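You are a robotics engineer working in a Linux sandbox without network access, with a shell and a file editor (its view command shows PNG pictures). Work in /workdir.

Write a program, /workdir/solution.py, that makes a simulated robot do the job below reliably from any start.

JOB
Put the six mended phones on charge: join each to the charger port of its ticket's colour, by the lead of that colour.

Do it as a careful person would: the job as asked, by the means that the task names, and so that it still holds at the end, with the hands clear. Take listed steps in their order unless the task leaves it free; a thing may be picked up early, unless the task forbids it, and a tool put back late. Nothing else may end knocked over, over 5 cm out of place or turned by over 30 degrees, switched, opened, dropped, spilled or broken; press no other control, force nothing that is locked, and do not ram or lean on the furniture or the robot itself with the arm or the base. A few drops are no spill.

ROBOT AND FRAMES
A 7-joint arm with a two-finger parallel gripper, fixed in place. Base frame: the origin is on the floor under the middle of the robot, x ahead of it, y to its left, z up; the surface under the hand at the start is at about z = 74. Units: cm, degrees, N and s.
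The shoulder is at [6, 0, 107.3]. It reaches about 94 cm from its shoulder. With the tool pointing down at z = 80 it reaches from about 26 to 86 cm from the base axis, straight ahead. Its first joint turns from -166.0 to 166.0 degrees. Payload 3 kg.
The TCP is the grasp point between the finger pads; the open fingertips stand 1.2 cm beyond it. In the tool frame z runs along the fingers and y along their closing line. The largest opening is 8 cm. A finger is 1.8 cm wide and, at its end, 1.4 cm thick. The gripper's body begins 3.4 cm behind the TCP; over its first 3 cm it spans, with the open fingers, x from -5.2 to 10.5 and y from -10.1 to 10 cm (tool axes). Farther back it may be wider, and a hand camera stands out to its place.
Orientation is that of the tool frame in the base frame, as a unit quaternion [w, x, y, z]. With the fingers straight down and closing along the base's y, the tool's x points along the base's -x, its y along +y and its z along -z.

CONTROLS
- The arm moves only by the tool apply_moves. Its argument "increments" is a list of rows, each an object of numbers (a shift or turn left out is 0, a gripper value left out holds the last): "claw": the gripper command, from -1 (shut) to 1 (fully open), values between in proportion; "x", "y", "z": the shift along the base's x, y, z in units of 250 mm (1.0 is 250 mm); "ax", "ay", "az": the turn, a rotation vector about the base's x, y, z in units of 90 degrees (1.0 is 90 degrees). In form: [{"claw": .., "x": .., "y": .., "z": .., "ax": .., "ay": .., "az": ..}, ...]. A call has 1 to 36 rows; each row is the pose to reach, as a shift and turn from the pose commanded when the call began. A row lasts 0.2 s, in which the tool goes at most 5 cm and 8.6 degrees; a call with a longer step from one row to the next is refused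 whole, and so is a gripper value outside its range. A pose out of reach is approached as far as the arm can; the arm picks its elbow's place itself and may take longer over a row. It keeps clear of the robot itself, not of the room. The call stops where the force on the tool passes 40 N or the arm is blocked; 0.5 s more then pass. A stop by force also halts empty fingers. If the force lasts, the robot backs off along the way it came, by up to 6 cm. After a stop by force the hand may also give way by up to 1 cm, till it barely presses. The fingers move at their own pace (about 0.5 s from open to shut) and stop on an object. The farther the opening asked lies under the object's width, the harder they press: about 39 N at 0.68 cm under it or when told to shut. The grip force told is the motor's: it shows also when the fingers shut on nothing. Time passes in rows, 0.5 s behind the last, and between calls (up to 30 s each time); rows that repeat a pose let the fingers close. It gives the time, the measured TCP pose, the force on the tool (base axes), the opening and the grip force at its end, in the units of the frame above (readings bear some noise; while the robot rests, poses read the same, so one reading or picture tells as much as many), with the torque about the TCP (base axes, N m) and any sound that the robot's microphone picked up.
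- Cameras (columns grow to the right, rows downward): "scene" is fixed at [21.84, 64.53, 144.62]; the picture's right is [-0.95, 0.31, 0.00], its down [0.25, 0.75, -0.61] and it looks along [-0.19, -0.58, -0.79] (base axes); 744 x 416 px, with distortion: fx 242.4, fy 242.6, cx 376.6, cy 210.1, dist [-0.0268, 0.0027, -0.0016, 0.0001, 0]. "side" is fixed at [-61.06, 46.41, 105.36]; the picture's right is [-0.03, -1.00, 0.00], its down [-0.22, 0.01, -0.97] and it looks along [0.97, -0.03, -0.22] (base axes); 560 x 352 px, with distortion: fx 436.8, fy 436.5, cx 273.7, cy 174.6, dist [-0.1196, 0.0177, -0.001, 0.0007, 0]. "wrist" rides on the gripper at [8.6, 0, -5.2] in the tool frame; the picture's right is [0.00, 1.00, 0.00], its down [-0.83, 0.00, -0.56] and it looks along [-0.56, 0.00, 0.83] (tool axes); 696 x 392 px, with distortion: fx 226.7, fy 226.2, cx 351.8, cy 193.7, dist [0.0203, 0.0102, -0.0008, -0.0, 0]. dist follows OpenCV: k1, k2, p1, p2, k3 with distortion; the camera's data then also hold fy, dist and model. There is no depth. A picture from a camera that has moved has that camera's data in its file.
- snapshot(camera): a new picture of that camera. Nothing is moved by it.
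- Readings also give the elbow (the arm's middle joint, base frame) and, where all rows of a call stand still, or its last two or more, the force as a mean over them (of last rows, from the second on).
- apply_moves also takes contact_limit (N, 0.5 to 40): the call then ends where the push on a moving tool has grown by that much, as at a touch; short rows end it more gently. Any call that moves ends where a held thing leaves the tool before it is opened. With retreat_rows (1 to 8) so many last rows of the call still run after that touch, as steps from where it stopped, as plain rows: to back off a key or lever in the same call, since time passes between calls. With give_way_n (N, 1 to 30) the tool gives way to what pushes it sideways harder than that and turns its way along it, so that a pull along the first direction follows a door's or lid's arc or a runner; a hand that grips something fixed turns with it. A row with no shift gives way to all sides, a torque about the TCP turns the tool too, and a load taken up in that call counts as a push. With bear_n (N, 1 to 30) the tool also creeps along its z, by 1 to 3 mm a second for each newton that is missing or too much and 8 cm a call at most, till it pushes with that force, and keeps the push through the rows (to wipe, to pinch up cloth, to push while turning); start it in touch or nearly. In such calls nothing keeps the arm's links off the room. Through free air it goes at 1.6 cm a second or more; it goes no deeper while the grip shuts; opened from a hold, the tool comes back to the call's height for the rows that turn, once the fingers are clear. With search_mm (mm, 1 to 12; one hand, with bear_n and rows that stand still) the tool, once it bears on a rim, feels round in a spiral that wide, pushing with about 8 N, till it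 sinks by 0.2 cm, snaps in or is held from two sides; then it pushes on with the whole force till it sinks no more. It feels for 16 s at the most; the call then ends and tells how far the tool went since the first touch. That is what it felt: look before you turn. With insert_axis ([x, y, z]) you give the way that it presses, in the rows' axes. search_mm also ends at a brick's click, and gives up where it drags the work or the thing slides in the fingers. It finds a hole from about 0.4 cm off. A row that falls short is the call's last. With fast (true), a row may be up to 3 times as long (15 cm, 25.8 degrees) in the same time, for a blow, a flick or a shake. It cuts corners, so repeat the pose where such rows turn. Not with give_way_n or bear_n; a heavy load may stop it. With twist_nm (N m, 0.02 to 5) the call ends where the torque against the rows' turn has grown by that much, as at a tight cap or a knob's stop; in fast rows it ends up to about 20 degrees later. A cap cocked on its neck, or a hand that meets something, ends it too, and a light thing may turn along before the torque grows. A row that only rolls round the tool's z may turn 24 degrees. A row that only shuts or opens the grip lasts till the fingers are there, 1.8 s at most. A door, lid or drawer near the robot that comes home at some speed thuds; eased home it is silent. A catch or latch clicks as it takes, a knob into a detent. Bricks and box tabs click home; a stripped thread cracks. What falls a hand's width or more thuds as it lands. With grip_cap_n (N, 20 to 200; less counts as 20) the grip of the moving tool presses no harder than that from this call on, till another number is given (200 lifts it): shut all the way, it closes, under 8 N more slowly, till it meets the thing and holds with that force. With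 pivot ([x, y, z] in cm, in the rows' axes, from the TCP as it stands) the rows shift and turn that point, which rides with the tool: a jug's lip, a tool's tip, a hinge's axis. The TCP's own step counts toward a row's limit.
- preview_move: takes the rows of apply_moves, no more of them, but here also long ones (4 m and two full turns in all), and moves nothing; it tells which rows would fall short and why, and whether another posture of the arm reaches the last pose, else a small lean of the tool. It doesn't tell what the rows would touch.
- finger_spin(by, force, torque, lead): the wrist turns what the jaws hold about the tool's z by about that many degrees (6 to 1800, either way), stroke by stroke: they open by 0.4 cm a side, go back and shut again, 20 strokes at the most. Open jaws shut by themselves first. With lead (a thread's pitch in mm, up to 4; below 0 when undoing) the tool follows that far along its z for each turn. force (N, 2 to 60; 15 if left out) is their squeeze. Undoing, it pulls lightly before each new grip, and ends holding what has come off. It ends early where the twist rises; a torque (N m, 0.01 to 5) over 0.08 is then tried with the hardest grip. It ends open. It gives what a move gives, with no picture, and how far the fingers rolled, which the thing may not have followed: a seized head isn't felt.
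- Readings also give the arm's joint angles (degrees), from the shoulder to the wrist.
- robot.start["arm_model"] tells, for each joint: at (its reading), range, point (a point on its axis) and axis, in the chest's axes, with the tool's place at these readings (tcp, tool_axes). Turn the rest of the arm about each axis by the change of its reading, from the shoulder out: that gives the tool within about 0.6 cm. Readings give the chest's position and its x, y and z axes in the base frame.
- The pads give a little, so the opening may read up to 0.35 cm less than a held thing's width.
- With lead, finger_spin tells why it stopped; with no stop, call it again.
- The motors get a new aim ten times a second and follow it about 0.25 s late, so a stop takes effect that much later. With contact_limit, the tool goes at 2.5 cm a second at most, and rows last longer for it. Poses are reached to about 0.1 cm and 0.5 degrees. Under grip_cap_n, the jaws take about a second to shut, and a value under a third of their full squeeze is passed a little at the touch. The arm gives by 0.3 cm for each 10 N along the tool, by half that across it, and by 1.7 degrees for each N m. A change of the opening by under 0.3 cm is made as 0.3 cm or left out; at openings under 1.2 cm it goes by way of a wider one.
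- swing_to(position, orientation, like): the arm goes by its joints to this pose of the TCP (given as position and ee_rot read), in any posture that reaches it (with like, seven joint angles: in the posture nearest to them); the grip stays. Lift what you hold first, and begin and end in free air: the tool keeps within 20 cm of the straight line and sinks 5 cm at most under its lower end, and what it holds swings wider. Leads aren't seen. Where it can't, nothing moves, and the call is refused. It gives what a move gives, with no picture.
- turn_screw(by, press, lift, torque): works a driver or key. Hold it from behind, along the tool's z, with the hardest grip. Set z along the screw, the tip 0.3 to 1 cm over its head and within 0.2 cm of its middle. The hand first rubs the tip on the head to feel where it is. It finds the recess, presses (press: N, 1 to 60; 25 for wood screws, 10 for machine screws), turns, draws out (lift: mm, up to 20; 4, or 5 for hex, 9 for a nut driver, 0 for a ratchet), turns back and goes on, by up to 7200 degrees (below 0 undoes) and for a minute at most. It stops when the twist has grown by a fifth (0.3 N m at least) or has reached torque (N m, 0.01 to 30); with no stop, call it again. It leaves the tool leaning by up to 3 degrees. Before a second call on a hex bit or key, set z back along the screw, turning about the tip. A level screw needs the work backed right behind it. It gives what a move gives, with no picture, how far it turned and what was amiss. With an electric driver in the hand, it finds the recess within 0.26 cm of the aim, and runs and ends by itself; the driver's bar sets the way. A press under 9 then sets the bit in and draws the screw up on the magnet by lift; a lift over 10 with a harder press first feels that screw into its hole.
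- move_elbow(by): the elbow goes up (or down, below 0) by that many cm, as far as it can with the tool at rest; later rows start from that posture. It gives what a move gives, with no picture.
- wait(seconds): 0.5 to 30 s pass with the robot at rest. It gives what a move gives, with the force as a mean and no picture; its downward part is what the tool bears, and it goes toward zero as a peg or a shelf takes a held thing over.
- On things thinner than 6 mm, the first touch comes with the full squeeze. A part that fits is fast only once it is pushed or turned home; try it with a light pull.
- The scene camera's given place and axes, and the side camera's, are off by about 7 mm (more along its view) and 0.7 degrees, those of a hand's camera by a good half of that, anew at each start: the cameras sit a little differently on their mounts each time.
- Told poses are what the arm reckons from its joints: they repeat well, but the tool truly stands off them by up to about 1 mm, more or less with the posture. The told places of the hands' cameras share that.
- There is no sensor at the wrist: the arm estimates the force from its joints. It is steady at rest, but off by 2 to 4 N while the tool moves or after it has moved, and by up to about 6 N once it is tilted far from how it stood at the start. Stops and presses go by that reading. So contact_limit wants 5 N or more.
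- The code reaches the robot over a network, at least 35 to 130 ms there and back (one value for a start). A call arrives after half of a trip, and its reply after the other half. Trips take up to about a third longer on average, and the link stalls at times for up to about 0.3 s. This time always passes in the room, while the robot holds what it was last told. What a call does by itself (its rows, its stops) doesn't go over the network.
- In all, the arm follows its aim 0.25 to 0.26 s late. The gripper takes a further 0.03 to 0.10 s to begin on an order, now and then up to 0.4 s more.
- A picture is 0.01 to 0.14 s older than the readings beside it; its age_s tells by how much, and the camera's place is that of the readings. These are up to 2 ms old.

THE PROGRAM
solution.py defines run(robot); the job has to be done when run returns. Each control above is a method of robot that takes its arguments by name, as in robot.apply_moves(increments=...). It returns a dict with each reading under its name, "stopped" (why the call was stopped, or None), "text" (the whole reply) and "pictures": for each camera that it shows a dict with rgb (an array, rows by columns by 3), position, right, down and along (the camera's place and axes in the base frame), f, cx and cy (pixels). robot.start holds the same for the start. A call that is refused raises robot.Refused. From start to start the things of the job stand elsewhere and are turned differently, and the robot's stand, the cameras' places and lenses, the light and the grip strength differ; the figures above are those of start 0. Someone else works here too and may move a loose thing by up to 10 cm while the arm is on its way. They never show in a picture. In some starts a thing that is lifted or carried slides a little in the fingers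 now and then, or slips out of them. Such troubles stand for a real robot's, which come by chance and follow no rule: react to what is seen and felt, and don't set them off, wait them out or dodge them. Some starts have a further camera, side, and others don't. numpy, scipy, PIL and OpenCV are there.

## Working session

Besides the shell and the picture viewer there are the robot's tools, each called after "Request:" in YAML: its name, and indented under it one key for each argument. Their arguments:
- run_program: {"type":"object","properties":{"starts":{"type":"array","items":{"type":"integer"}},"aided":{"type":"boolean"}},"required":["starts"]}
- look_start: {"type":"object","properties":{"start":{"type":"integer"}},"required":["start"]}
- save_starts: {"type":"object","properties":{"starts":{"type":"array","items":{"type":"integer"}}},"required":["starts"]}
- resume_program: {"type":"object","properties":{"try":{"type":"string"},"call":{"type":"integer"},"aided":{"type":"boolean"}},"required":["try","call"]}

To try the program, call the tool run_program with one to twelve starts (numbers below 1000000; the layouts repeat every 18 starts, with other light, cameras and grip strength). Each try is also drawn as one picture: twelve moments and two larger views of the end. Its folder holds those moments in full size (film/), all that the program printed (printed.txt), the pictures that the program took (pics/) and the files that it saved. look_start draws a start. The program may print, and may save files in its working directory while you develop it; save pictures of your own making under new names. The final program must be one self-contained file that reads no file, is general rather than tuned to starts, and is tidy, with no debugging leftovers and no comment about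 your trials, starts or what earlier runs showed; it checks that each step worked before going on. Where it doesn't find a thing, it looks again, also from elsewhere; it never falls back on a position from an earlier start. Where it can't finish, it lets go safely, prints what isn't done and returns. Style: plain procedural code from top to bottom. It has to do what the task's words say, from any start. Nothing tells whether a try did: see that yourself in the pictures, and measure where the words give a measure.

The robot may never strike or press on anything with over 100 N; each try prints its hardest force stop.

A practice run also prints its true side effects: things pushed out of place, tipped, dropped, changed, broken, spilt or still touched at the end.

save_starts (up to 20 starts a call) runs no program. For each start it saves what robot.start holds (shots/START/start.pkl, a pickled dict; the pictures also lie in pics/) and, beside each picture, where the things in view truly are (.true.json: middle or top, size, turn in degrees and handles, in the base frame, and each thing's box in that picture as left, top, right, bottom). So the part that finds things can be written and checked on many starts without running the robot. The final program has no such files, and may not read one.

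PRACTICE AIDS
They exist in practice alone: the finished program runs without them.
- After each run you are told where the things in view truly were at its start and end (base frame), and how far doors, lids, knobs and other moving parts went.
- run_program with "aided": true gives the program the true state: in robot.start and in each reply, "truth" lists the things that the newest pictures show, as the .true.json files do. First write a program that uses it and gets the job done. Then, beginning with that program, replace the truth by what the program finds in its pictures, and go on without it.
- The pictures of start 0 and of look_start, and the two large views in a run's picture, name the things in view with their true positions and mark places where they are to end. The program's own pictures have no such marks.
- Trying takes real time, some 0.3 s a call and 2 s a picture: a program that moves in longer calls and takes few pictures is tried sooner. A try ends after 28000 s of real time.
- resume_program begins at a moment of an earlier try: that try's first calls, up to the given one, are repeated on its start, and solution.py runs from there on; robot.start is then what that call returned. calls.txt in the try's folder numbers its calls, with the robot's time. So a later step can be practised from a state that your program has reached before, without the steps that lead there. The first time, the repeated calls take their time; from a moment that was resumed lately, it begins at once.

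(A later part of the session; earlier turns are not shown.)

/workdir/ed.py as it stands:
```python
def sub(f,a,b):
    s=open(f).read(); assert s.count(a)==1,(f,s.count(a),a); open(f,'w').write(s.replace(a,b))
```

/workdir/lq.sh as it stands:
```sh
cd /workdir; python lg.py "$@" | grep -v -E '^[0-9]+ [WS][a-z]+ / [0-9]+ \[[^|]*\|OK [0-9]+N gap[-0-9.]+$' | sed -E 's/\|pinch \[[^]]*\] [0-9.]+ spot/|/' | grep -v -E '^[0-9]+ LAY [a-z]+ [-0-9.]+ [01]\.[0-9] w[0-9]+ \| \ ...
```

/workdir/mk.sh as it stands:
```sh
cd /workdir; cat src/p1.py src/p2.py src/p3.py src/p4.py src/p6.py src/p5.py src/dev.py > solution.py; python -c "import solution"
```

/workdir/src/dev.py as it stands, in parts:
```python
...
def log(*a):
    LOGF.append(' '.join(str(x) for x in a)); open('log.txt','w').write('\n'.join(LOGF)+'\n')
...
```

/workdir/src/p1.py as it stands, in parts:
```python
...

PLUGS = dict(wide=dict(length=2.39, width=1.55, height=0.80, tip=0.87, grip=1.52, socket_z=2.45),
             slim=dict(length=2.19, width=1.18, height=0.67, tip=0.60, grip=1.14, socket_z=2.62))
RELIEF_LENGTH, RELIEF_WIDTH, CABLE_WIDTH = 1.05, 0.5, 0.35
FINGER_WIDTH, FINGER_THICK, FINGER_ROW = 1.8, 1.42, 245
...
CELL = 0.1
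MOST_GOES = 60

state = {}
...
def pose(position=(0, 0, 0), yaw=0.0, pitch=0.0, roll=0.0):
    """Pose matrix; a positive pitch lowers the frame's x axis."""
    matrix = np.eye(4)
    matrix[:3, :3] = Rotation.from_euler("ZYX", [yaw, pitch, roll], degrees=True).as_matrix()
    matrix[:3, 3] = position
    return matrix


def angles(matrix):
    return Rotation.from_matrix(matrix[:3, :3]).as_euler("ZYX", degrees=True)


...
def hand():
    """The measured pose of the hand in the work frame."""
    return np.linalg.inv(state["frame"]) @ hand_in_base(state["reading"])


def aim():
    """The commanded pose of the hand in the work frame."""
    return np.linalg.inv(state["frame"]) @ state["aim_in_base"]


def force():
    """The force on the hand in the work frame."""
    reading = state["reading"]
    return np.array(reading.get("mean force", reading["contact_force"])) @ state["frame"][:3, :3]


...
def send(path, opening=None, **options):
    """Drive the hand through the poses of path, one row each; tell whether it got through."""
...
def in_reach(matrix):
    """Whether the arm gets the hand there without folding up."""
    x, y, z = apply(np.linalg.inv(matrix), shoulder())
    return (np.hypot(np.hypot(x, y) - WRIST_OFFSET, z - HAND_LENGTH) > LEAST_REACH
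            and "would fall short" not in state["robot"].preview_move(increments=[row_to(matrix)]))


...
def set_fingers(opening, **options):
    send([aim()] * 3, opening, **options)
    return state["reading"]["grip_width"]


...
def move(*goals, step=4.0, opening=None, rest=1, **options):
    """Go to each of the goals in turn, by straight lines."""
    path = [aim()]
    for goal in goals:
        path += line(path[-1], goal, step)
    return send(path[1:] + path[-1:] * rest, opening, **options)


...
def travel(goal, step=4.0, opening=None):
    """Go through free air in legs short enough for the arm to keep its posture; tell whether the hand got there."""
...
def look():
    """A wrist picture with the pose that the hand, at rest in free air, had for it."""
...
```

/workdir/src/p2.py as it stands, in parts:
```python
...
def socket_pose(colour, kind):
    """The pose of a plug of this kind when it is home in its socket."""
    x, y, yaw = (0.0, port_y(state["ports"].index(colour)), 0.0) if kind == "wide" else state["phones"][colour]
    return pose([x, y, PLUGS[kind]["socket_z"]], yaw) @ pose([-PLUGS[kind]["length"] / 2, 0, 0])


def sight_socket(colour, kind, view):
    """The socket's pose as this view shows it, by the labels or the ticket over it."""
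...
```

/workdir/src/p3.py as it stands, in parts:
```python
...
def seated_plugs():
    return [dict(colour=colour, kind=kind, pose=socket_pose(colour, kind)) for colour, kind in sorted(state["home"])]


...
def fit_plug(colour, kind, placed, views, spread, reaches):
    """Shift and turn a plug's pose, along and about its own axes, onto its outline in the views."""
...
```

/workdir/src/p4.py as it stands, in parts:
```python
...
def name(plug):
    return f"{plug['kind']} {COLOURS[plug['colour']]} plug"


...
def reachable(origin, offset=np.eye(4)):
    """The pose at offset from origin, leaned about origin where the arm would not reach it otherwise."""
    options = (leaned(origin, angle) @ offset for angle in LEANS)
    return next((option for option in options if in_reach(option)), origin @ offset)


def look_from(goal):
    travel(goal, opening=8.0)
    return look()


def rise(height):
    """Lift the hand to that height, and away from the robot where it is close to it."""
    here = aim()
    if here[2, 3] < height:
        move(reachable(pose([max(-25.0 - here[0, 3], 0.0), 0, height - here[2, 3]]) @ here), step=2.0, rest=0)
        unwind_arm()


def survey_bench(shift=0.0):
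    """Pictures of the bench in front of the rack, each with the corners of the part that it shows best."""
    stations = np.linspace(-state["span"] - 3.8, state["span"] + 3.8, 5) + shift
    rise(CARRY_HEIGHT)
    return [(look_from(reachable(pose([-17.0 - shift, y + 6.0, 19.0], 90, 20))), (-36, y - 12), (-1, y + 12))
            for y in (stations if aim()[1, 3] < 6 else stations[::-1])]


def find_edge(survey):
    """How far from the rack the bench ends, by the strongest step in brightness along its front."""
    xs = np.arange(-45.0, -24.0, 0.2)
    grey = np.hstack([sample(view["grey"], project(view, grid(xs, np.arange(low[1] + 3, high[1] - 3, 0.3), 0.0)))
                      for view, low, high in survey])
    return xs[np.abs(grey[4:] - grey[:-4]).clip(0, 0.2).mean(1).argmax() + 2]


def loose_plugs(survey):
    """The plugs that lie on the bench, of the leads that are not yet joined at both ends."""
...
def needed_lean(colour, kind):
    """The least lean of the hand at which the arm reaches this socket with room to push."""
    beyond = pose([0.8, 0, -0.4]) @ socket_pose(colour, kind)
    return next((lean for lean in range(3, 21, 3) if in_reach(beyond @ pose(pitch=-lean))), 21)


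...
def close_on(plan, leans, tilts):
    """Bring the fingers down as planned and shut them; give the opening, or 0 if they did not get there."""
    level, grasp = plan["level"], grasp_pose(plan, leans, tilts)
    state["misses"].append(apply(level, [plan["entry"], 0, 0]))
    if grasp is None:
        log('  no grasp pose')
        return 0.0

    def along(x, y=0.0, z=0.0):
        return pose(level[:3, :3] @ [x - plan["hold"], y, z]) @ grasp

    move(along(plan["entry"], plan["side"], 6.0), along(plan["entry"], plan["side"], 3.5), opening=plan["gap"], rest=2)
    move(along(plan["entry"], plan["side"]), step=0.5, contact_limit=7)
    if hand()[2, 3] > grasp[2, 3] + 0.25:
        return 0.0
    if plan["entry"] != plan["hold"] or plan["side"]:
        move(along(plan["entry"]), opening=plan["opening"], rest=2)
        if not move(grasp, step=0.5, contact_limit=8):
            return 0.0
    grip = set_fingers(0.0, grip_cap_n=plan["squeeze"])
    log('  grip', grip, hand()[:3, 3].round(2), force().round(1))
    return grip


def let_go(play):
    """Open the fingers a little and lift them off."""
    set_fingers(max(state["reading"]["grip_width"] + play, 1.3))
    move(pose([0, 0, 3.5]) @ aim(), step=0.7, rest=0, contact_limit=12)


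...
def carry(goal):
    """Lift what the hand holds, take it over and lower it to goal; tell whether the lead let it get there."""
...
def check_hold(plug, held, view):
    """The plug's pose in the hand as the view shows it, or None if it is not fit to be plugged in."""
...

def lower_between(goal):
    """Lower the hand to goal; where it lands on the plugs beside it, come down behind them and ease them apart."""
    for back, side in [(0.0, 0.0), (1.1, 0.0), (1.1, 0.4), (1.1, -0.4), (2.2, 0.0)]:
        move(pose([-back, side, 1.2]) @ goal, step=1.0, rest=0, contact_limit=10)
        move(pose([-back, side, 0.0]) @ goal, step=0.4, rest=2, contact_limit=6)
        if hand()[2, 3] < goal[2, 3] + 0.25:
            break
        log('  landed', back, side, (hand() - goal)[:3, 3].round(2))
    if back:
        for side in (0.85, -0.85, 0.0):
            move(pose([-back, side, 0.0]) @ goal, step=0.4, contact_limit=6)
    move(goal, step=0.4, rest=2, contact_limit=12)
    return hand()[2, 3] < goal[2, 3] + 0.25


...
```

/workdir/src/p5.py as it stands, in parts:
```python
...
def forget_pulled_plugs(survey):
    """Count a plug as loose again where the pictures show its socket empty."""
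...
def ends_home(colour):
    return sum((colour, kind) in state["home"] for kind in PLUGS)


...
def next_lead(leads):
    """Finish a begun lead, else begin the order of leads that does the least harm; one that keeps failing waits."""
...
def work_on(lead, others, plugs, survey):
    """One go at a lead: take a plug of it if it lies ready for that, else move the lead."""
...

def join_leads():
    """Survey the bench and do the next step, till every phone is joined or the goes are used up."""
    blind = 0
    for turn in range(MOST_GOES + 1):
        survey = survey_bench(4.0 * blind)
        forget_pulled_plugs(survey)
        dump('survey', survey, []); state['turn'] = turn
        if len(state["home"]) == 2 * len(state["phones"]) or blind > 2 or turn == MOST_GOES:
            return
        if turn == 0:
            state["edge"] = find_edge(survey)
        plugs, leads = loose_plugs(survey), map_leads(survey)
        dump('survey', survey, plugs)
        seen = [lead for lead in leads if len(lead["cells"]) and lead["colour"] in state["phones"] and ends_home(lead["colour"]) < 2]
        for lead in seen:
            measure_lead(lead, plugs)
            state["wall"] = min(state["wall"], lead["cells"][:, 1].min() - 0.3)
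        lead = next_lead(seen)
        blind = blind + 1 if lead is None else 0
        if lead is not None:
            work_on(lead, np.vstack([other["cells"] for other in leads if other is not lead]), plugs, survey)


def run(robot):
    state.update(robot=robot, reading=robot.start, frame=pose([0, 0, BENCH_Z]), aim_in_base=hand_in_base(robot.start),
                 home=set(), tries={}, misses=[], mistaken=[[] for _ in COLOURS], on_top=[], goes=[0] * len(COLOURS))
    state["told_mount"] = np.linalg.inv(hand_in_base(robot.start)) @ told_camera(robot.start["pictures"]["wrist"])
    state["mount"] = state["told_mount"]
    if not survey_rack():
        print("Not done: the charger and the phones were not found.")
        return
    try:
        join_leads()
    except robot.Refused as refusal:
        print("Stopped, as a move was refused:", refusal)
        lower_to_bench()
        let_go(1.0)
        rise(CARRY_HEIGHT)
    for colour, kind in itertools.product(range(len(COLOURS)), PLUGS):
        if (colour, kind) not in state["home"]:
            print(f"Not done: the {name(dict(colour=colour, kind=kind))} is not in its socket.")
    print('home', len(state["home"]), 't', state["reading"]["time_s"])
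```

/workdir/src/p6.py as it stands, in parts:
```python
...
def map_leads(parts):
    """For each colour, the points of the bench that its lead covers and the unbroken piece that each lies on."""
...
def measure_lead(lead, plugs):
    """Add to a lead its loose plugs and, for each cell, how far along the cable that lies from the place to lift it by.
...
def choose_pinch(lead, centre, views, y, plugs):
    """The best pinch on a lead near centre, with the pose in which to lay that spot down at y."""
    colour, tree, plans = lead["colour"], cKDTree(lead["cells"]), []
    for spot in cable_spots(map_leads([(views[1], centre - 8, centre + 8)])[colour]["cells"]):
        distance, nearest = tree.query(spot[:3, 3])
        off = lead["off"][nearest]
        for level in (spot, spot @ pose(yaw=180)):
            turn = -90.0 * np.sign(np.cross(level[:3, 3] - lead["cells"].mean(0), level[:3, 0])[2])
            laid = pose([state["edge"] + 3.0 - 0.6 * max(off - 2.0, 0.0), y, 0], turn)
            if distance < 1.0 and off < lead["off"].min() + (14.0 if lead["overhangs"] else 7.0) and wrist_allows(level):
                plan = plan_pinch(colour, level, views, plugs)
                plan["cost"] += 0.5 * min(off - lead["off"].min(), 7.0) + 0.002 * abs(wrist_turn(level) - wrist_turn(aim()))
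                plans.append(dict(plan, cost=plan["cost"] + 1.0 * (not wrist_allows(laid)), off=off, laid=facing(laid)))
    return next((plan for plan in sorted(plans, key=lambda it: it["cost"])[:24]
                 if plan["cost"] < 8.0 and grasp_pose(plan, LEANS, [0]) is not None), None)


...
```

```bash
cd /workdir && cat ed.py && python - <<'E'
from ed import sub
sub('src/p4.py','''    move(along(plan["entry"], plan["side"]), step=0.5, contact_limit=7)
    if hand()[2, 3] > grasp[2, 3] + 0.25:
''','''    if move(along(plan["entry"], plan["side"], 0.5), step=0.5, rest=0, contact_limit=7):
        move(along(plan["entry"], plan["side"]), step=0.13, contact_limit=7)
    if hand()[2, 3] > grasp[2, 3] + 0.25:
''')
s=open('src/p4.py').read()
i=s.index('def lower_between(goal):')
s=s[:i]+'''def lower_between(goal, make_room):
    """Lower the hand to goal; where it lands on the plugs beside it, come down behind them and ease them apart."""
    for back, side in [(0.0, 0.0), (1.1, 0.0), (1.1, 0.4), (1.1, -0.4), (2.2, 0.0)][make_room:]:
        move(pose([-back, side, 1.2]) @ goal, step=1.0, rest=0, contact_limit=10)
        move(pose([-back, side, 0.0]) @ goal, step=0.4, rest=2, contact_limit=6)
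        if hand()[2, 3] < goal[2, 3] + (0.25 if back else 0.15):
            break
        log('  landed', back, side, (hand() - goal)[:3, 3].round(2))
    if back:
        for side in (0.85, -0.85, 0.0):
            move(pose([-back, side, 0.0]) @ goal, step=0.4, contact_limit=6)
    move(goal, step=0.4, rest=2, contact_limit=12)
    return hand()[2, 3] < goal[2, 3] + 0.25


def push_home(plug, seated):
    """Push the held plug along its axis to the hand pose seated, and on till it snaps in; tell whether it did."""
    rest = force()
    trace = []
    for depth in np.arange((aim() - seated)[0, 3] + 0.2, 1.3, 0.15):
        through = send([pose([depth, 0, 0]) @ seated] * 2)
        push, gap = rest - force(), (seated - hand())[0, 3]
        snapped = "snap" in state["reading"]["text"]
        trace.append((round(depth, 2), round(gap, 2), push.round().astype(int).tolist()))
        if snapped or not through or push[0] > (22 if gap > PLUGS[plug["kind"]]["tip"] - 0.2 else 32):
            break
    log('  push', snapped, rest.round(1), (hand() - seated)[:3, 3].round(2), ' '.join(f'{a}:{b}:{c}' for a, b, c in trace).replace(', ', ','))
    move(pose(hand()[:3, 3] - aim()[:3, 3]) @ aim(), rest=2)
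    return snapped


def plug_in(plug, held):
    """Carry the held plug to its socket and push it home; tell whether it snapped in."""
    size, socket = PLUGS[plug["kind"]], socket_pose(plug["colour"], plug["kind"])
    for attempt in range(3):
        if not carry(pose([-4.0, 0, 1.3]) @ socket @ np.linalg.inv(held)):
            return False
        view = look()
        held = check_hold(plug, held, view)
        if held is None:
            return False
        seated = sight_socket(plug["colour"], plug["kind"], view) @ np.linalg.inv(held)
        if not in_reach(pose([0.4, 0, 0]) @ seated):
            log('  out of reach')
            return False
        clear = pose([-size["tip"] - 0.35, 0, 0]) @ seated
        if lower_between(clear, attempt > 0 and plug["kind"] == "wide"):
            if push_home(plug, seated):
                dump('snapped', plug, seated)
                set_fingers(size["grip"] + (0.33 if plug["kind"] == "wide" else 0.8))
                move(aim() @ pose([0, 0, 3.0]), step=0.5, rest=0)
                return True
            move(clear, step=0.4)
    return False


def standing_out(plug):
    """How far a plug stands out of its socket, as seen from above."""
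    view = look_from(reachable(pose([-3.0, plug["pose"][1, 3] + 2.0, 8.0], 90, 20)))
    socket = sight_socket(plug["colour"], plug["kind"], view)
    fits = [fit_plug(plug["colour"], plug["kind"], socket @ pose([-out, 0, 0]), [view], [0.3, 0.1, 0.05, 4, 2, 2],
                     [7, 5, 3, 2, 2]) for out in (0.0, 0.4, 0.8)]
    placed, support = max(fits, key=lambda it: it[1][0])
    log('  SEAT', name(plug), round((socket - placed)[0, 3], 2), support.round(2))
    return (socket - placed)[0, 3]


def press_back(plug, out):
    """Take a plug that has crept out of its socket by its sleeve, and push it home again."""
    behind = PLUGS[plug["kind"]]["length"] / 2 + FINGER_WIDTH / 2 + 0.2
    seated = plug["pose"] @ pose([-behind, 0, -0.3], pitch=-needed_lean(plug["colour"], plug["kind"]))
    start = pose([-out, 0, 0]) @ seated
    travel(pose([0, 0, 6.0]) @ start, opening=1.3)
    move(start, step=0.4, rest=2, contact_limit=8)
    if hand()[2, 3] < start[2, 3] + 0.3:
        set_fingers(0.0, grip_cap_n=20)
        log('  sleeve', state["reading"]["grip_width"])
        push_home(plug, seated)
    let_go(0.8)
    rise(8.0)


'''
open('src/p4.py','w').write(s)
sub('src/p6.py','''if plan["cost"] < 8.0 and grasp_pose''','''if plan["cost"] < 4.0 + 4.0 * max(state["goes"][colour], 1) and grasp_pose''')
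sub('src/p5.py','''def run(robot):''','''def check_seats():
    """Look at each plug in its socket and push home those that stand out; give those that still do."""
    for attempt in range(4):
        plugs = sorted(seated_plugs(), key=lambda it: abs(it["pose"][1, 3] - 45.0 * np.sign(aim()[1, 3])))
        outs = [(plug, out) for plug in plugs for out in [standing_out(plug)] if out > MOST_OUT]
        if not outs or attempt == 3:
            return [plug for plug, _ in outs]
        for plug, out in outs:
            press_back(plug, out)


def run(robot):''')
sub('src/p5.py','''        join_leads()
    except''','''        join_leads()
        state["home"] -= {(plug["colour"], plug["kind"]) for plug in check_seats()}
        rise(19.0)
    except''')
sub('src/p1.py','MOST_GOES = 60','MOST_GOES, MOST_OUT = 60, 0.15')
E
cp src/dev.py src/dev_plain.py
cat >> src/dev.py <<'E'
_dump=dump
def dump(what,*a):
    if what=='snapped':
        plug,seated=a; want={(1,'wide'):0.3,(3,'slim'):0.2,(4,'wide'):0.5,(2,'slim'):0.35,(2,'wide'):0.2}.get((plug['colour'],plug['kind']))
        if want:
            x0=hand()[0,3]; rest=force(); tr=[]
            for k in range(25):
                send([pose([-0.08,0,0])@aim()]*2); tr.append((round(x0-hand()[0,3],2),int((force()-rest)[0])))
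                if 'heard' in state['reading']['text'] or 'sound' in state['reading']['text']: log('  TEXT',state['reading']['text'][:600])
                if x0-hand()[0,3]>want: break
            move(pose(hand()[:3,3]-aim()[:3,3])@aim(),rest=2); log('  PULLTEST',name(plug),round(x0-hand()[0,3],2),tr)
    else: _dump(what,*a)
E
sh mk.sh
```

```text
def sub(f,a,b):
    s=open(f).read(); assert s.count(a)==1,(f,s.count(a),a); open(f,'w').write(s.replace(a,b))
```

Request:
run_program:
  starts: [58]

```text
start 58: the program ran to its end; ended at 1885 s after 1722 calls; force stops 0; side effects: none; picture: runs/028_start58/film.png
truly, at the start (base frame, cm): yellow lead middle [12.0, 52.0, 74.4]; wide yellow plug middle [22.6, 58.5, 74.4], turned -71.0 degrees; slim yellow plug middle [24.3, 53.7, 74.3], turned -72.0 degrees; red lead middle [-3.9, 57.8, 74.2]; wide red plug middle [-1.3, 70.0, 74.4], turned -24.0 degrees; slim red plug middle [3.4, 67.8, 74.3], turned -24.0 degrees; green lead middle [25.1, 33.8, 74.2]; wide green plug middle [35.5, 40.6, 74.4], turned -68.0 degrees; slim green plug middle [37.5, 35.3, 74.3], turned -64.0 degrees; purple lead middle [11.1, 53.8, 74.3]; wide purple plug middle [13.1, 66.4, 74.4], turned -25.0 degrees; slim purple plug middle [17.8, 63.8, 74.4], turned -19.0 degrees; orange lead middle [35.9, 32.2, 74.3]; wide orange plug middle [40.8, 42.5, 74.4], turned -50.0 degrees; slim orange plug middle [47.1, 39.8, 74.3], turned -49.0 degrees; blue lead middle [22.1, 47.8, 74.2]
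truly, at the end (base frame, cm): yellow lead middle [14.6, 66.6, 76.1]; wide yellow plug middle [30.9, 61.4, 76.5], turned -45.0 degrees; slim yellow plug middle [9.2, 83.0, 76.6], turned -43.0 degrees; red lead middle [14.0, 63.7, 75.1]; wide red plug middle [26.5, 65.8, 76.5], turned -45.0 degrees; slim red plug middle [15.5, 76.8, 76.6], turned -37.0 degrees; green lead middle [19.4, 59.0, 75.4]; wide green plug middle [33.0, 59.2, 76.4], turned -49.0 degrees; slim green plug middle [21.5, 70.9, 76.6], turned -43.0 degrees; purple lead middle [32.5, 42.9, 75.0]; wide purple plug middle [37.5, 54.6, 76.4], turned -40.0 degrees; slim purple plug middle [42.7, 49.7, 76.6], turned -45.0 degrees; orange lead middle [31.6, 46.8, 75.0]; wide orange plug middle [28.7, 63.5, 76.4], turned -43.0 degrees; slim orange plug middle [48.6, 43.7, 76.6], turned -50.0 degrees; blue lead middle [38.1, 38.9, 75.0]
home 12 t 1885.0
```

```bash
cd /workdir; grep -E 'PULL|TEXT' runs/028_start58/log.txt | cut -c1-400; sed -n '/SEAT/,$p' runs/028_start58/log.txt | grep -v -E 'socket|UW' | cut -c1-260; W=200 sh lq.sh 028_start58 | head -30
```

```text
  PULLTEST slim green plug 0.32 [(np.float64(-0.0), 2), (np.float64(0.05), 3), (np.float64(0.15), 3), (np.float64(0.15), 5), (np.float64(0.16), 9), (np.float64(0.16), 9), (np.float64(0.19), 10), (np.float64(0.31), 10)] [w38] [w39] [w40] [w41] [w42]
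  PULLTEST wide orange plug 0.48 [(np.float64(-0.0), 4), (np.float64(-0.0), 6), (np.float64(0.0), 6), (np.float64(0.0), 10), (np.float64(0.01), 13), (np.float64(0.01), 15), (np.float64(0.22), 10), (np.float64(0.26), 13), (np.float64(0.4), 10)] [w61] [w62] [w63] [w64] [w65]
  PULLTEST slim yellow plug 0.49 [(np.float64(0.02), 3), (np.float64(0.02), 4), (np.float64(0.14), 4), (np.float64(0.17), 7), (np.float64(0.18), 9), (np.float64(0.18), 9), (np.float64(0.23), 12), (np.float64(0.34), 13), (np.float64(0.5), 10)] [w84] [w85] [w86] [w87] [w88]
  PULLTEST wide yellow plug 0.29 [(np.float64(0.0), 4), (np.float64(0.0), 7), (np.float64(-0.0), 12), (np.float64(-0.0), 11), (np.float64(0.09), 14), (np.float64(0.1), 14), (np.float64(0.28), 15)] [w92] [w93] [w94] [w95] [w96]
  TEXT time_s: 1183.8
  PULLTEST wide blue plug 1.11 [(np.float64(-0.02), 3), (np.float64(-0.02), 5), (np.float64(-0.02), 9), (np.float64(-0.02), 12), (np.float64(-0.01), 12), (np.float64(-0.02), 16), (np.float64(-0.0), 18), (np.float64(0.03), 20), (np.float64(0.09), 21), (np.float64(0.14), 21), (np.float64(0.18), 21), (np.float64(0.24), 23), (np.float64(1.11), 0)] [w130] [w131] [w132] [w133] [w134]
  PULLED wide blue plug 9 45
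  TEXT time_s: 1450.9
  PULLTEST wide blue plug 0.98 [(np.float64(0.0), 0), (np.float64(-0.0), 2), (np.float64(-0.0), 7), (np.float64(0.0), 9), (np.float64(-0.01), 11), (np.float64(-0.0), 13), (np.float64(0.0), 18), (np.float64(0.01), 20), (np.float64(0.03), 21), (np.float64(0.07), 23), (np.float64(0.13), 23), (np.float64(0.16), 24), (np.float64(0.99), 4)] [w170] [w171] [w172] [w173] [w174]
  PULLED wide blue plug 9 45
  PULLTEST wide blue plug 0.54 [(np.float64(0.0), 4), (np.float64(0.0), 4), (np.float64(0.0), 8), (np.float64(-0.0), 10), (np.float64(0.0), 15), (np.float64(0.0), 15), (np.float64(0.0), 17), (np.float64(0.19), 15), (np.float64(0.44), 11), (np.float64(0.54), 10)] [w194] [w195] [w196] [w197] [w198]
  SEAT slim yellow plug 0.42 [0.9] [w208]
  SEAT slim red plug -0.03 [0.89] [w209]
  SEAT slim green plug 0.22 [0.87] [w210]
  SEAT wide red plug 0.09 [0.93] [w211]
  SEAT wide orange plug 0.62 [0.91] [w212]
  SEAT wide yellow plug 0.29 [0.93] [w213]
  SEAT wide green plug 0.11 [0.93] [w214]
  SEAT wide blue plug 0.55 [0.93] [w215]
  SEAT wide purple plug 0.14 [0.93] [w216]
  SEAT slim purple plug -0.04 [0.92] [w217]
  SEAT slim orange plug -0.05 [0.92] [w218]
  SEAT slim blue plug 0.06 [0.92]
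  sleeve 0.43
  push False [ 0.6 -0.3  0.3] [ 0.4   0.41 -0.08] -0.22:0.16:[1,1,0] -0.07:0.15:[6,2,-1] 0.08:0.08:[7,2,-1] 0.23:-0.15:[6,0,0] 0.38:-0.18:[10,0,-1] 0.53:-0.21:[13,0,-1] 0.68:-0.27:[14,0,-1] 0.83:-0.33:[15,1,-1] 0.98:-0.36:[19,3,-2] 1.13:-0.38:[24,5,-3] 1.28:-0
  sleeve 0.43
  push False [ 0.3 -0.1  2.2] [ 0.41  0.02 -0.23] -0.02:-0.09:[0,0,0] 0.13:-0.13:[4,0,0] 0.28:-0.21:[4,0,0] 0.43:-0.25:[8,1,1] 0.58:-0.35:[10,1,1] 0.73:-0.36:[15,2,0] 0.88:-0.39:[19,4,-1] 1.03:-0.41:[23,4,-3] 1.18:-0.41:[24,4,-2]
  sleeve 0.0
  push False [ 0.5 -0.4  1.3] [ 0.27  0.26 -0.2 ] -0.42:0.25:[1,0,0] -0.27:0.25:[4,0,0] -0.12:0.24:[7,0,0] 0.03:0.22:[9,0,0] 0.18:0.05:[10,-1,0] 0.33:-0.12:[11,-1,-1] 0.48:-0.24:[11,0,-1] 0.63:-0.21:[17,0,-1] 0.78:-0.25:[20,0,-2] 0.93:-0.25:[23,0,-2] 1.08:-0.2
  sleeve 0.43
  push False [ 0.5 -0.6 -0.1] [ 0.29  0.04 -0.14] -0.09:0.03:[6,1,-1] 0.06:0.03:[8,2,-1] 0.21:0.01:[12,1,-1] 0.36:-0.14:[10,1,0] 0.51:-0.19:[15,3,-1] 0.66:-0.25:[17,3,-1] 0.81:-0.25:[20,4,-2] 0.96:-0.27:[26,5,-4] 1.11:-0.28:[30,6,-5] 1.26:-0.29:[34,7,-7]
  sleeve 0.0
  push False [1.9 0.9 0.7] [1.61 0.04 0.11] -0.35:0.0:[1,0,0] -0.2:-0.14:[1,0,0] -0.05:-0.26:[1,1,1] 0.1:-0.39:[1,2,0] 0.25:-0.57:[2,2,0] 0.4:-0.72:[2,1,1] 0.55:-0.84:[1,1,-1] 0.7:-1.07:[2,1,0] 0.85:-1.18:[3,1,-1] 1.0:-1.36:[3,2,-1] 1.15:-1.54:[5,2,-1] 1.3:-1.
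  SEAT slim blue plug 0.08 [0.92] [w220]
  SEAT slim orange plug -0.04 [0.92] [w221]
  SEAT slim purple plug -0.04 [0.92] [w222]
  SEAT wide purple plug 0.14 [0.93] [w223]
  SEAT wide blue plug -0.41 [0.16] [w224]
  SEAT wide green plug 0.1 [0.93] [w225]
  SEAT wide yellow plug 0.03 [0.8] [w226]
  SEAT wide orange plug 0.06 [0.84] [w227]
  SEAT wide red plug 0.06 [0.8] [w228]
  SEAT slim green plug -0.06 [0.92] [w229]
  SEAT slim red plug -0.03 [0.92] [w230]
  SEAT slim yellow plug 0.02 [0.92]
== 028_start58
3 Sgreen / 10 [-11.6 29.6 0.3] [10 0 0] w35 |OK 7N gap-0.17 |PULLTEST slim green plug 0.32 [(np.float64(-0.0), 2), (np.float64(0.05
6 Worange / 8 [-9.6 -29.2 0.4] [-10 0 0] w58 |OK 18N gap0.04 |PULLTEST wide orange plug 0.48 [(np.float64(-0.0), 4), (np.float64(-0.
9 Syellow / 6 [-9.8 27.2 0.3] [0 0 0] w81 |OK 9N gap-0.21 |PULLTEST slim yellow plug 0.49 [(np.float64(0.02), 3), (np.float64(0.0
10 Wyellow / 5 [-9 35.7 0.4] [-20 0 0] w89 |landed 0.0 0.0 [0.07 0.04 0.26] |OK 13N gap-0.06 |PULLTEST wide yellow plug 0.29 [(np.float64(0.0), 4), (np.float64(0.0)
15 Wblue / 2 [-10 -28.7 0.4] [-20 0 0] w127 |OK 19N gap0.06 |TEXT time_s: 1183.8 |position: [34.33, 55.93, 77.37] |ee_rot: [0.023, -0.383, 0.923, 0.028] |contact_force: [-1.6, 1.3, -0.8] |torque: [-0.
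16 Wblue / 2 [-2 -4.8 0.4] [20 0 0] w135 |I z0.56 p2 r-2 s0.89 |P4.16 e-2.75 h-0.8 |STOP[-3.96 -5.24 0.28] |STOP[-4.15 -5.01 1.42]
18 Sblue / 2 [-10.6 -37.5 0.3] [0 0 0] w149 |P20.08 e-0.3 h-0.3 |DP[0.2 0.2 0.3 0.3 0.4 0.4 0.5 0.5 0.6 0.7 0.7 0.8 0.8 0.8 0.9 1.0 1.0 1.1 1.1 1.3] 18.1 |no grasp pose
19 Sblue / 2 [-10.6 -37.5 0.3] [0 0 0] w158 |P20.46 e-1.25 h-0.3 |DP[0.2 0.2 0.2 0.3 0.4 0.4 0.5 0.5 0.6 0.6 0.7 0.7 0.7 0.8 0.8 0.9 1.0 1.0 1.1 1.1] 18.5 |no grasp pose
20 Wblue / 2 [-9.7 -29.2 0.4] [-20 0 0] w167 |OK 23N gap-0.16 |TEXT time_s: 1450.9 |position: [34.42, 56.14, 77.33] |ee_rot: [0.021, -0.384, 0.923, 0.022] |contact_force: [-0.3, 0.3, -0.1] |torque: [0
22 Sblue / 2 [-11.4 -38.4 0.3] [0 0 0] w182 |P20.15 e-0.3 h-0.3 |DP[0.2 0.2 0.3 0.3 0.4 0.4 0.5 0.5 0.6 0.7 0.7 0.8 0.8 0.9 1.0 1.0 1.1 1.1 1.7 3.2] 18.2 |no grasp pose
23 Wblue / 2 [-8.6 -29.7 0.4] [-10 0 0] w191 |OK 19N gap-0.12 |PULLTEST wide blue plug 0.54 [(np.float64(0.0), 4), (np.float64(0.0), 
24 Sblue / 1 [-11 -36.3 0.3] [-70 0 0] w199 |OK 8N gap-0.13 |SEAT slim yellow plug 0.42 [0.9] |SEAT slim red plug -0.03 [0.89] |SEAT slim green plug 0.22 [0.87] |SEAT wide red plug 0.09 [0.93] |SEAT w
```

```bash
cd /workdir && grep -A12 'TEXT time_s: 1183' runs/028_start58/log.txt | cut -c1-200; python - <<'E'
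import cv2,numpy as np
r='/workdir/runs/028_start58/'
im=[cv2.resize(cv2.imread(r+f'w{n}.png')[60:300,120:520],None,fx=1.6,fy=1.6,interpolation=cv2.INTER_CUBIC) for n in (212,215,224,226)]
cv2.imwrite('/workdir/v/a.png',np.vstack([np.hstack(im[:2]),np.hstack(im[2:])]))
E
```

```text
  TEXT time_s: 1183.8
position: [34.33, 55.93, 77.37]
ee_rot: [0.023, -0.383, 0.923, 0.028]
contact_force: [-1.6, 1.3, -0.8]
torque: [-0.02, -0.2, -0.02]
grip_width: 1.48
grasp_force: 43.1
joint angles: [61.3, 39.0, 1.7, 111.4, -0.9, 25.6, 18.3]
elbow: [18.39, 23.19, 126.7]
joints allow a turn about the tool's z of: [130.0, -260.0]
chest position: [0.0, -0.0, 107.29]
chest axes: [[1.0, 0.0, 0.0], [0.0, 1.0, 0.0], [0.0, 0.0, 1.0]]
heard: pop
```

View /workdir/v/a.png

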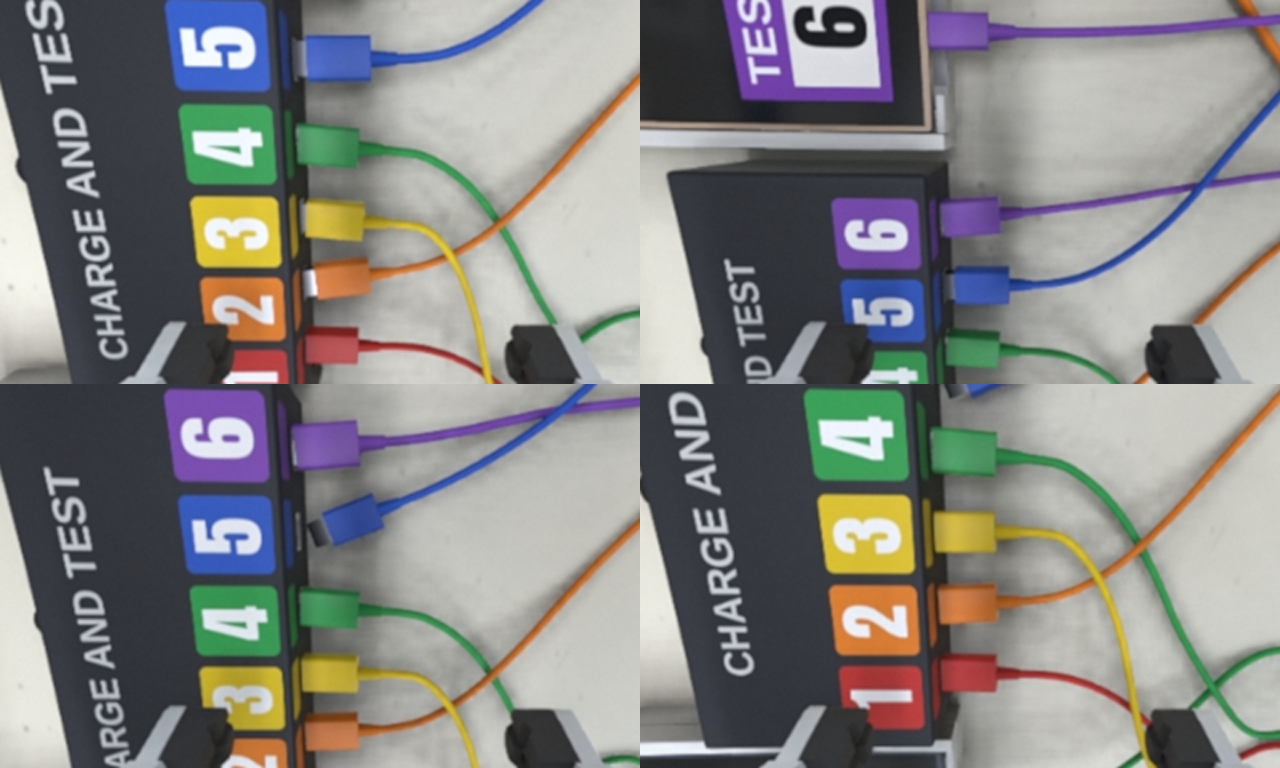

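```bash
cd /workdir && python - <<'E'
from ed import sub
s=open('src/p4.py').read()
i=s.index('def push_home(plug, seated):'); j=s.index('def plug_in(')
s=s[:i]+'''def push_home(plug, seated):
    """Push the held plug along its axis to the hand pose seated, and on to its stop; tell whether it snapped in."""
    rest, peak, limit, snapped = force(), 0.0, 32.0, False
    trace = []
    for depth in np.arange((aim() - seated)[0, 3] + 0.2, 1.3, 0.15):
        through = send([pose([depth, 0, 0]) @ seated] * 2)
        push, gap = (rest - force())[0], (seated - hand())[0, 3]
        peak = max(peak, push)
        trace.append((round(depth, 2), round(gap, 2), (rest - force()).round().astype(int).tolist()))
        if "snap" in state["reading"]["text"]:
            snapped, limit = True, min(limit, peak + 4.0)
        if not through or push > (22.0 if gap > PLUGS[plug["kind"]]["tip"] - 0.2 else limit):
            break
    log('  push', snapped, rest.round(1), (hand() - seated)[:3, 3].round(2), ' '.join(f'{a}:{b}:{c}' for a, b, c in trace).replace(', ', ','))
    move(pose(hand()[:3, 3] - aim()[:3, 3]) @ aim(), rest=2)
    return snapped


'''+s[j:]
i=s.index('def standing_out(plug):')
s=s[:i]+'''def sight_seat(plug):
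    """A seated plug's pose relative to where it belongs, as seen from above; None if it is not seen in its socket."""
    view = look_from(reachable(pose([-3.0, plug["pose"][1, 3] + 2.0, 8.0], 90, 20)))
    socket = sight_socket(plug["colour"], plug["kind"], view)
    fits = [fit_plug(plug["colour"], plug["kind"], socket @ pose([-out, 0, 0]), [view], [0.3, 0.1, 0.05, 4, 2, 2],
                     [7, 5, 3, 2, 2]) for out in (0.0, 0.4, 0.8)]
    placed, support = max(fits, key=lambda it: it[1][0])
    log('  SEAT', name(plug), round((socket - placed)[0, 3], 2), angles(placed).round(), support.round(2))
    return np.linalg.inv(socket) @ placed if support[0] > 0.45 else None


def press_back(plug, offset):
    """Take a plug that has crept out of its socket by its sleeve, and push it home again."""
    behind = PLUGS[plug["kind"]]["length"] / 2 + FINGER_WIDTH / 2 + 0.2
    hold = pose([-behind, 0, -0.8], pitch=-needed_lean(plug["colour"], plug["kind"]))
    start = plug["pose"] @ pose([*offset[:2, 3], 0], angles(offset)[0]) @ hold
    travel(pose([0, 0, 6.5]) @ start, opening=1.6)
    move(start, step=0.4, rest=2, contact_limit=8)
    if hand()[2, 3] < start[2, 3] + 0.4:
        set_fingers(0.0, grip_cap_n=20)
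        log('  sleeve', state["reading"]["grip_width"])
        push_home(plug, plug["pose"] @ hold)
    let_go(0.8)
    rise(8.0)


'''
open('src/p4.py','w').write(s)
s=open('src/p5.py').read()
i=s.index('def join_leads():'); j=s.index('def run(robot):')
s=s[:i]+'''def check_seats(slack):
    """Look at each seated plug from close by, and push home those that stand out; give all that were amiss."""
    amiss = []
    for plug in sorted(seated_plugs(), key=lambda it: it["pose"][1, 3], reverse=bool(aim()[1, 3] > 0)):
        offset = sight_seat(plug)
        if offset is None or offset[0, 3] < -slack:
            amiss.append(plug)
            if offset is not None:
                press_back(plug, offset)
    return amiss


def join_leads():
    """Survey the bench and do the next step, till every plug is seen to be home or the goes are used up."""
    blind = checks = 0
    for turn in range(MOST_GOES + 1):
        survey = survey_bench(4.0 * blind)
        forget_pulled_plugs(survey)
        dump('survey', survey, []); state['turn'] = turn
        last = blind > 2 or checks > 3 or turn == MOST_GOES
        if len(state["home"]) == 2 * len(state["phones"]) or last:
            amiss = check_seats(0.13 + 0.03 * checks)
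            checks += 1
            if last or not amiss:
                state["home"] -= {(plug["colour"], plug["kind"]) for plug in amiss}
                return
            continue
        if turn == 0:
            state["edge"] = find_edge(survey)
        plugs, leads = loose_plugs(survey), map_leads(survey)
        dump('survey', survey, plugs)
        seen = [lead for lead in leads if len(lead["cells"]) and lead["colour"] in state["phones"] and ends_home(lead["colour"]) < 2]
        for lead in seen:
            measure_lead(lead, plugs)
            state["wall"] = min(state["wall"], lead["cells"][:, 1].min() - 0.3)
        lead = next_lead(seen)
        blind = blind + 1 if lead is None else 0
        if lead is not None:
            work_on(lead, np.vstack([other["cells"] for other in leads if other is not lead]), plugs, survey)


'''+s[j:]
s=s.replace('''        state["home"] -= {(plug["colour"], plug["kind"]) for plug in check_seats()}
''','')
open('src/p5.py','w').write(s)
sub('src/p1.py','MOST_GOES, MOST_OUT = 60, 0.15','MOST_GOES = 60')
sub('src/dev.py',"{(1,'wide'):0.3,(3,'slim'):0.2,(4,'wide'):0.5,(2,'slim'):0.35,(2,'wide'):0.2}.get((plug['colour'],plug['kind']))","WANT.pop((plug['colour'],plug['kind']),None)")
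sub('src/dev.py',"_dump=dump\n","_dump=dump; WANT={(1,'wide'):0.3,(3,'slim'):0.2,(5,'wide'):0.45,(2,'slim'):0.25,(3,'wide'):0.2,(4,'slim'):0.2}\n")
sub('src/dev.py',"round(x0-hand()[0,3],2),tr)","round(x0-hand()[0,3],2))")
E
sh mk.sh; cat lg.py
```

```text
import sys,re
for run in sys.argv[1:]:
    print('==',run); cur=''
    for l in open(f'runs/{run}/log.txt'):
        l=l.rstrip(); w=re.findall(r'\[w(\d+)\]',l); l=re.sub(r' \[w\d+\]','',l); l=re.sub(r'\s+',' ',l).replace('[ ','[').replace(' ]',']').replace('. ',' ').replace('.]',']')
        t=l.split()
        if t[0].isdigit():
            if cur: print(cur[:420])
            cur=re.sub(r' plug of',' /',l.split(' t ')[0]).replace('wide ','W').replace('slim ','S')+(f' w{w[0]}' if w else '')
        elif t[0]=='inspect':
            g=re.findall(r'\[([^\]]*)\]',l); z=float(g[0].split()[2]); a=[float(x) for x in g[1].split()]; s=min(float(x) for x in g[2].split())
            if z>0.55 or abs(a[1])>6 or abs(a[2])>10 or s<0.6: cur+=f' |I z{z} p{a[1]:.0f} r{a[2]:.0f} s{s}'
        elif t[0]=='plan':
            d=eval(l[l.index('{'):l.index('}')+1])
            if d['cost']>0.8: cur+=f" |P{d['cost']} e{d['entry']} h{d['hold']}"
            if 'way -1' in l: cur+=' REV'
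        elif t[0]=='grip':
            g=float(t[1])
            if not(abs(g-1.51)<.06 or abs(g-1.13)<.06 or 0.17<g<0.36): cur+=f' |G{g}'
        elif t[0]=='held':
            g=re.findall(r'\[([^\]]*)\]',l); A=[float(x) for x in (g[0]+' '+g[1]).split()]; B=[float(x) for x in (g[2]+' '+g[3]).split()]; d=[b-a for a,b in zip(A,B)]
            if abs(d[0])>.2 or abs(d[2])>.1 or abs(d[4])>4 or abs(d[5])>5 or float(g[4])<.5 or float(t[-2])>0.02: cur+=f' |H dx{d[0]:.2f} dz{d[2]:.2f} p{d[4]:.0f} r{d[5]:.0f} s{g[4]} c{t[-2]} g{t[-1]} w{w[0] if w else ""}'
        elif t[0]=='push':
            f=max(int(x) for x in re.findall(r':\[(-?\d+),',l)); last=re.findall(r':(-?[\d.]+):\[',l)[-1]
            cur+=f" |{'OK' if t[1]=='True' else 'FAIL'} {f}N gap{last}"
        elif t[0]=='STOP': cur+=' |STOP'+('' if 'as much as' in l else '!'+' '.join(t[4:11]))+re.findall(r'\[[^\]]*\]',l)[-3]
        elif t[0]=='drag' and t[1]=='plans': cur+=' |DP'+l[l.index('['):].replace(', ',' ')
        elif t[0]=='socket' or t[0]=='UW' and abs(int(t[2]))<35 and abs(int(t[1]))<70: pass
        elif t[0] in('support','costs'): pass
        else: cur+=' |'+l.strip()[:70]
    print(cur[:420])
```

Request:
run_program:
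  starts: [69]

```text
start 69: the program ran to its end; ended at 1869 s after 1559 calls; force stops 0; side effects: none; picture: runs/029_start69/film.png
truly, at the start (base frame, cm): yellow lead middle [15.7, 50.2, 74.2]; wide yellow plug middle [25.8, 57.5, 74.4], turned -66.0 degrees; slim yellow plug middle [27.9, 52.7, 74.3], turned -66.0 degrees; red lead middle [-2.0, 58.8, 74.3]; wide red plug middle [2.5, 70.4, 74.4], turned -34.0 degrees; slim red plug middle [6.7, 67.6, 74.4], turned -35.0 degrees; green lead middle [29.0, 24.2, 74.2]; wide green plug middle [34.0, 36.9, 74.4], turned -29.0 degrees; slim green plug middle [36.6, 32.0, 74.4], turned -27.0 degrees; purple lead middle [5.4, 60.2, 74.3]; wide purple plug middle [16.6, 65.7, 74.4], turned -75.0 degrees; slim purple plug middle [17.7, 60.6, 74.3], turned -76.0 degrees; orange lead middle [35.6, 21.5, 74.2]; wide orange plug middle [42.9, 31.5, 74.4], turned -44.0 degrees; slim orange plug middle [46.4, 27.7, 74.3], turned -49.0 degrees; blue lead middle [29.2, 35.8, 74.2]
truly, at the end (base frame, cm): yellow lead middle [18.4, 63.1, 76.2]; wide yellow plug middle [34.4, 57.8, 76.3], turned -46.0 degrees; slim yellow plug middle [12.7, 79.6, 76.6], turned -44.0 degrees; red lead middle [16.7, 61.3, 75.0]; wide red plug middle [29.9, 62.3, 76.4], turned -48.0 degrees; slim red plug middle [18.8, 73.5, 76.6], turned -45.0 degrees; green lead middle [23.7, 54.0, 75.2]; wide green plug middle [36.6, 55.7, 76.3], turned -46.0 degrees; slim green plug middle [24.9, 67.2, 76.6], turned -38.0 degrees; purple lead middle [36.1, 39.4, 75.1]; wide purple plug middle [41.0, 51.3, 76.4], turned -45.0 degrees; slim purple plug middle [46.2, 46.2, 76.6], turned -45.0 degrees; orange lead middle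 [35.6, 43.0, 75.0]; wide orange plug middle [32.2, 60.0, 76.4], turned -44.0 degrees; slim orange plug middle [52.2, 40.2, 76.6], turned -46.0 degrees; blue lead middle [40.8, 37.3, 75.4]
home 12 t 1868.7
```

```bash
cd /workdir; sed -n '/SEAT/,$p' runs/029_start69/log.txt | grep -v -E 'socket|UW' | cut -c1-230; W=260 sh lq.sh 029_start69 | cut -c1-260 | head -30
```

```text
  SEAT slim yellow plug 0.23 [ 3. -0. -0.] [0.92]
  sleeve 0.42
  push False [-0.6 -0.2  0.3] [ 0.29  0.2  -0.25] -0.02:0.23:[1,0,1] 0.13:0.22:[4,0,1] 0.28:0.17:[7,1,0] 0.43:0.01:[8,3,0] 0.58:0.0:[12,4,-1] 0.73:-0.06:[14,5,-2] 0.88:-0.15:[16,4,-1] 1.03:-0.27:[17,4,-2] 1.18:-0.29:[20,5,-3] [w19
  SEAT slim red plug -0.1 [ 1. -0.  0.] [0.92] [w199]
  SEAT slim green plug -0.03 [ 5. -0.  0.] [0.92] [w200]
  SEAT wide red plug 0.1 [-3. -0.  0.] [0.93] [w201]
  SEAT wide orange plug 0.04 [ 1. -0.  0.] [0.8] [w202]
  SEAT wide yellow plug 0.11 [ 1. -0.  0.] [0.93] [w203]
  SEAT wide green plug 0.34 [-6.  0.  0.] [0.89]
  sleeve 0.42
  push False [-0.8 -1.2 -1.2] [ 0.18  0.08 -0.32] -0.13:0.4:[5,1,-3] 0.02:0.4:[9,0,-2] 0.17:0.39:[11,0,-2] 0.32:0.32:[14,0,-2] 0.47:0.23:[15,1,-1] 0.62:0.1:[16,-1,-2] 0.77:-0.08:[16,1,-1] 0.92:-0.16:[20,1,-3] 1.07:-0.17:[22,1,-2] 
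  SEAT wide blue plug 0.11 [-3.  0.  0.] [0.93] [w205]
  SEAT wide purple plug 0.08 [ 0. -0.  0.] [0.84] [w206]
  SEAT slim purple plug -0.07 [ 1. -0.  0.] [0.92] [w207]
  SEAT slim orange plug -0.13 [-1.  0.  0.] [0.92] [w208]
  SEAT slim blue plug -0.02 [-4.  0.  0.] [0.92] [w209] [w210] [w211] [w212] [w213] [w214]
  SEAT slim yellow plug -0.11 [ 2. -0. -0.] [0.92] [w215]
  SEAT slim red plug -0.08 [ 1. -0.  0.] [0.92] [w216]
  SEAT slim green plug -0.05 [ 5. -0.  0.] [0.95] [w217]
  SEAT wide red plug 0.08 [-3. -0.  0.] [0.89] [w218]
  SEAT wide orange plug 0.03 [ 1. -0.  0.] [0.8] [w219]
  SEAT wide yellow plug 0.12 [ 1. -0.  0.] [0.93] [w220]
  SEAT wide green plug 0.08 [ 0. -0.  0.] [0.91] [w221]
  SEAT wide blue plug 0.1 [-3.  0.  0.] [0.93] [w222]
  SEAT wide purple plug 0.04 [-0. -0. -0.] [0.8] [w223]
  SEAT slim purple plug -0.07 [ 1. -0.  0.] [0.92] [w224]
  SEAT slim orange plug -0.13 [-0.  0. -0.] [0.92] [w225]
  SEAT slim blue plug 0.01 [-4.  0.  0.] [0.92]
== 029_start69
0 LAY red 32.0 0.1 w17 | [-32 24] -172.0 off 4.0 c 0.5 90.0
1 Sred / 12 [-17.2 21.1 0.3] [-20 0 0] w24 |P6.27 e-2.25 h-0.3 |DP[2.6 3.3 3.9 3.9 4.0 4.1 4.5 4.6 5.2 5.5 6.0 6.1 6.5 7.1 8.7 11.9 12.5 15.5 17.6 21.1] 4.3 |drag [-22.1 22.8] [0.4 4 -0] 5.1
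3 Sred / 11 [-6.9 17.7 0.3] [10 0 0] w41 |P5.9 e1.5 h-0.3 |OK 18N gap-0.03
4 LAY green 35.5 1.0 w49 | [-32.1 -16.3] 1.0 off 6.9 c 0.6 DRAG
5 LAY orange -32.0 0.1 w56 | [-32.1 -27.1] -10.0 off 4.6 c 0.5 -90.0
6 Worange / 10 [-8.9 -32.4 0.4] [10 0 0] w63 |OK 17N gap0.08 |PULLTEST wide orange plug 0.54
9 Sgreen / 8 [-8.3 35.7 0.3] [0 0 0] w86 |OK 15N gap-0.17 |PULLTEST slim green plug 0.23
10 Wgreen / 7 [-8.6 39.1 0.4] [50 0 0] w94 |OK 24N gap-0.04 |PULLTEST wide green plug 0.28
12 Wpurple / 6 [-9.5 -30.2 0.4] [-10 0 0] w109 |OK 26N gap-0.02 |PULLTEST wide purple plug 0.7
15 Syellow / 4 [-9.5 28.4 0.3] [0 0 0] w132 |OK 12N gap-0.12 |PULLTEST slim yellow plug 0.32
16 Wyellow / 3 [-7.9 36.8 0.4] [-10 0 0] w140 |STOP[-2.67 1.54 2.43] |landed 0.0 0.0 [-0.05 0.02 0.25] |OK 17N gap0.01 |PULLED wide orange plug 11 34
17 Worange / 3 [-1.9 5 0.4] [40 0 0] w148 |P18.59 e-1.5 h-0.8 |DP[11.1 11.7 14.4 18.6 24.4 27.0 28.7 32.4 33.7 37.1 40.5 48.4 49.4 50.9 57.4 61.6 62.9 63.8 65.6 66.5] 16.6 |drag [-11.3 -2.9] [-3.5 1.9 -0] 5.0
20 Wblue / 2 [-9.9 -29.4 0.4] [0 0 0] w172 |OK 13N gap-0.07 |PULLED wide purple plug 43 47
21 Sblue / 2 [-10.1 -34.6 0.3] [-60 0 0] w180 |H dx0.28 dz0.05 p-3 r0 s0.78 c0.0 g1.12 w |OK 14N gap-0.5 |PULLTEST slim blue plug 0.23
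22 Wpurple / 1 [-1.3 -7.2 0.4] [10 0 0] w188 |I z1.78 p-13 r-4 s0.86 |P1.13 e-2.0 h-0.8 |FAIL 33N gap0.0 |OK 21N gap-0.2 |SEAT slim yellow plug 0.23 [3 -0 -0] [0.92] |sleeve 0.42 |FAIL 20N gap-0.29 |SEAT slim red plug -0.1 [1 -0 0] [0.92] |SEAT slim green plug
```

```bash
cd /workdir && cp src/dev.py src/dev_pull.py && cp src/dev_plain.py src/dev.py && python - <<'E'
from ed import sub
sub('src/p1.py','grip=1.52, socket_z=2.45)','grip=1.52, socket_z=2.45, slack=0.16)')
sub('src/p1.py','grip=1.14, socket_z=2.62)','grip=1.14, socket_z=2.62, slack=0.11)')
sub('src/p5.py','def check_seats(slack):','def check_seats(allowance):')
sub('src/p5.py','offset[0, 3] < -slack:','offset[0, 3] < -PLUGS[plug["kind"]]["slack"] - allowance:')
sub('src/p5.py','check_seats(0.13 + 0.03 * checks)','check_seats(0.03 * checks)')
s=open('lg.py').read()
s=s.replace("        elif t[0] in('support','costs'): pass\n","""        elif t[0] in('support','costs'): pass
        elif t[0]=='SEAT':
            if not cur.startswith('SEAT'): print(cur[:420]); cur='SEAT'
            cur+=f' {t[1][0].upper()}{t[2][0]}{round(100*float(t[4]))}'
""")
open('lg.py','w').write(s)
E
sh mk.sh; grep -c PULLTEST solution.py
```

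```text
0
```

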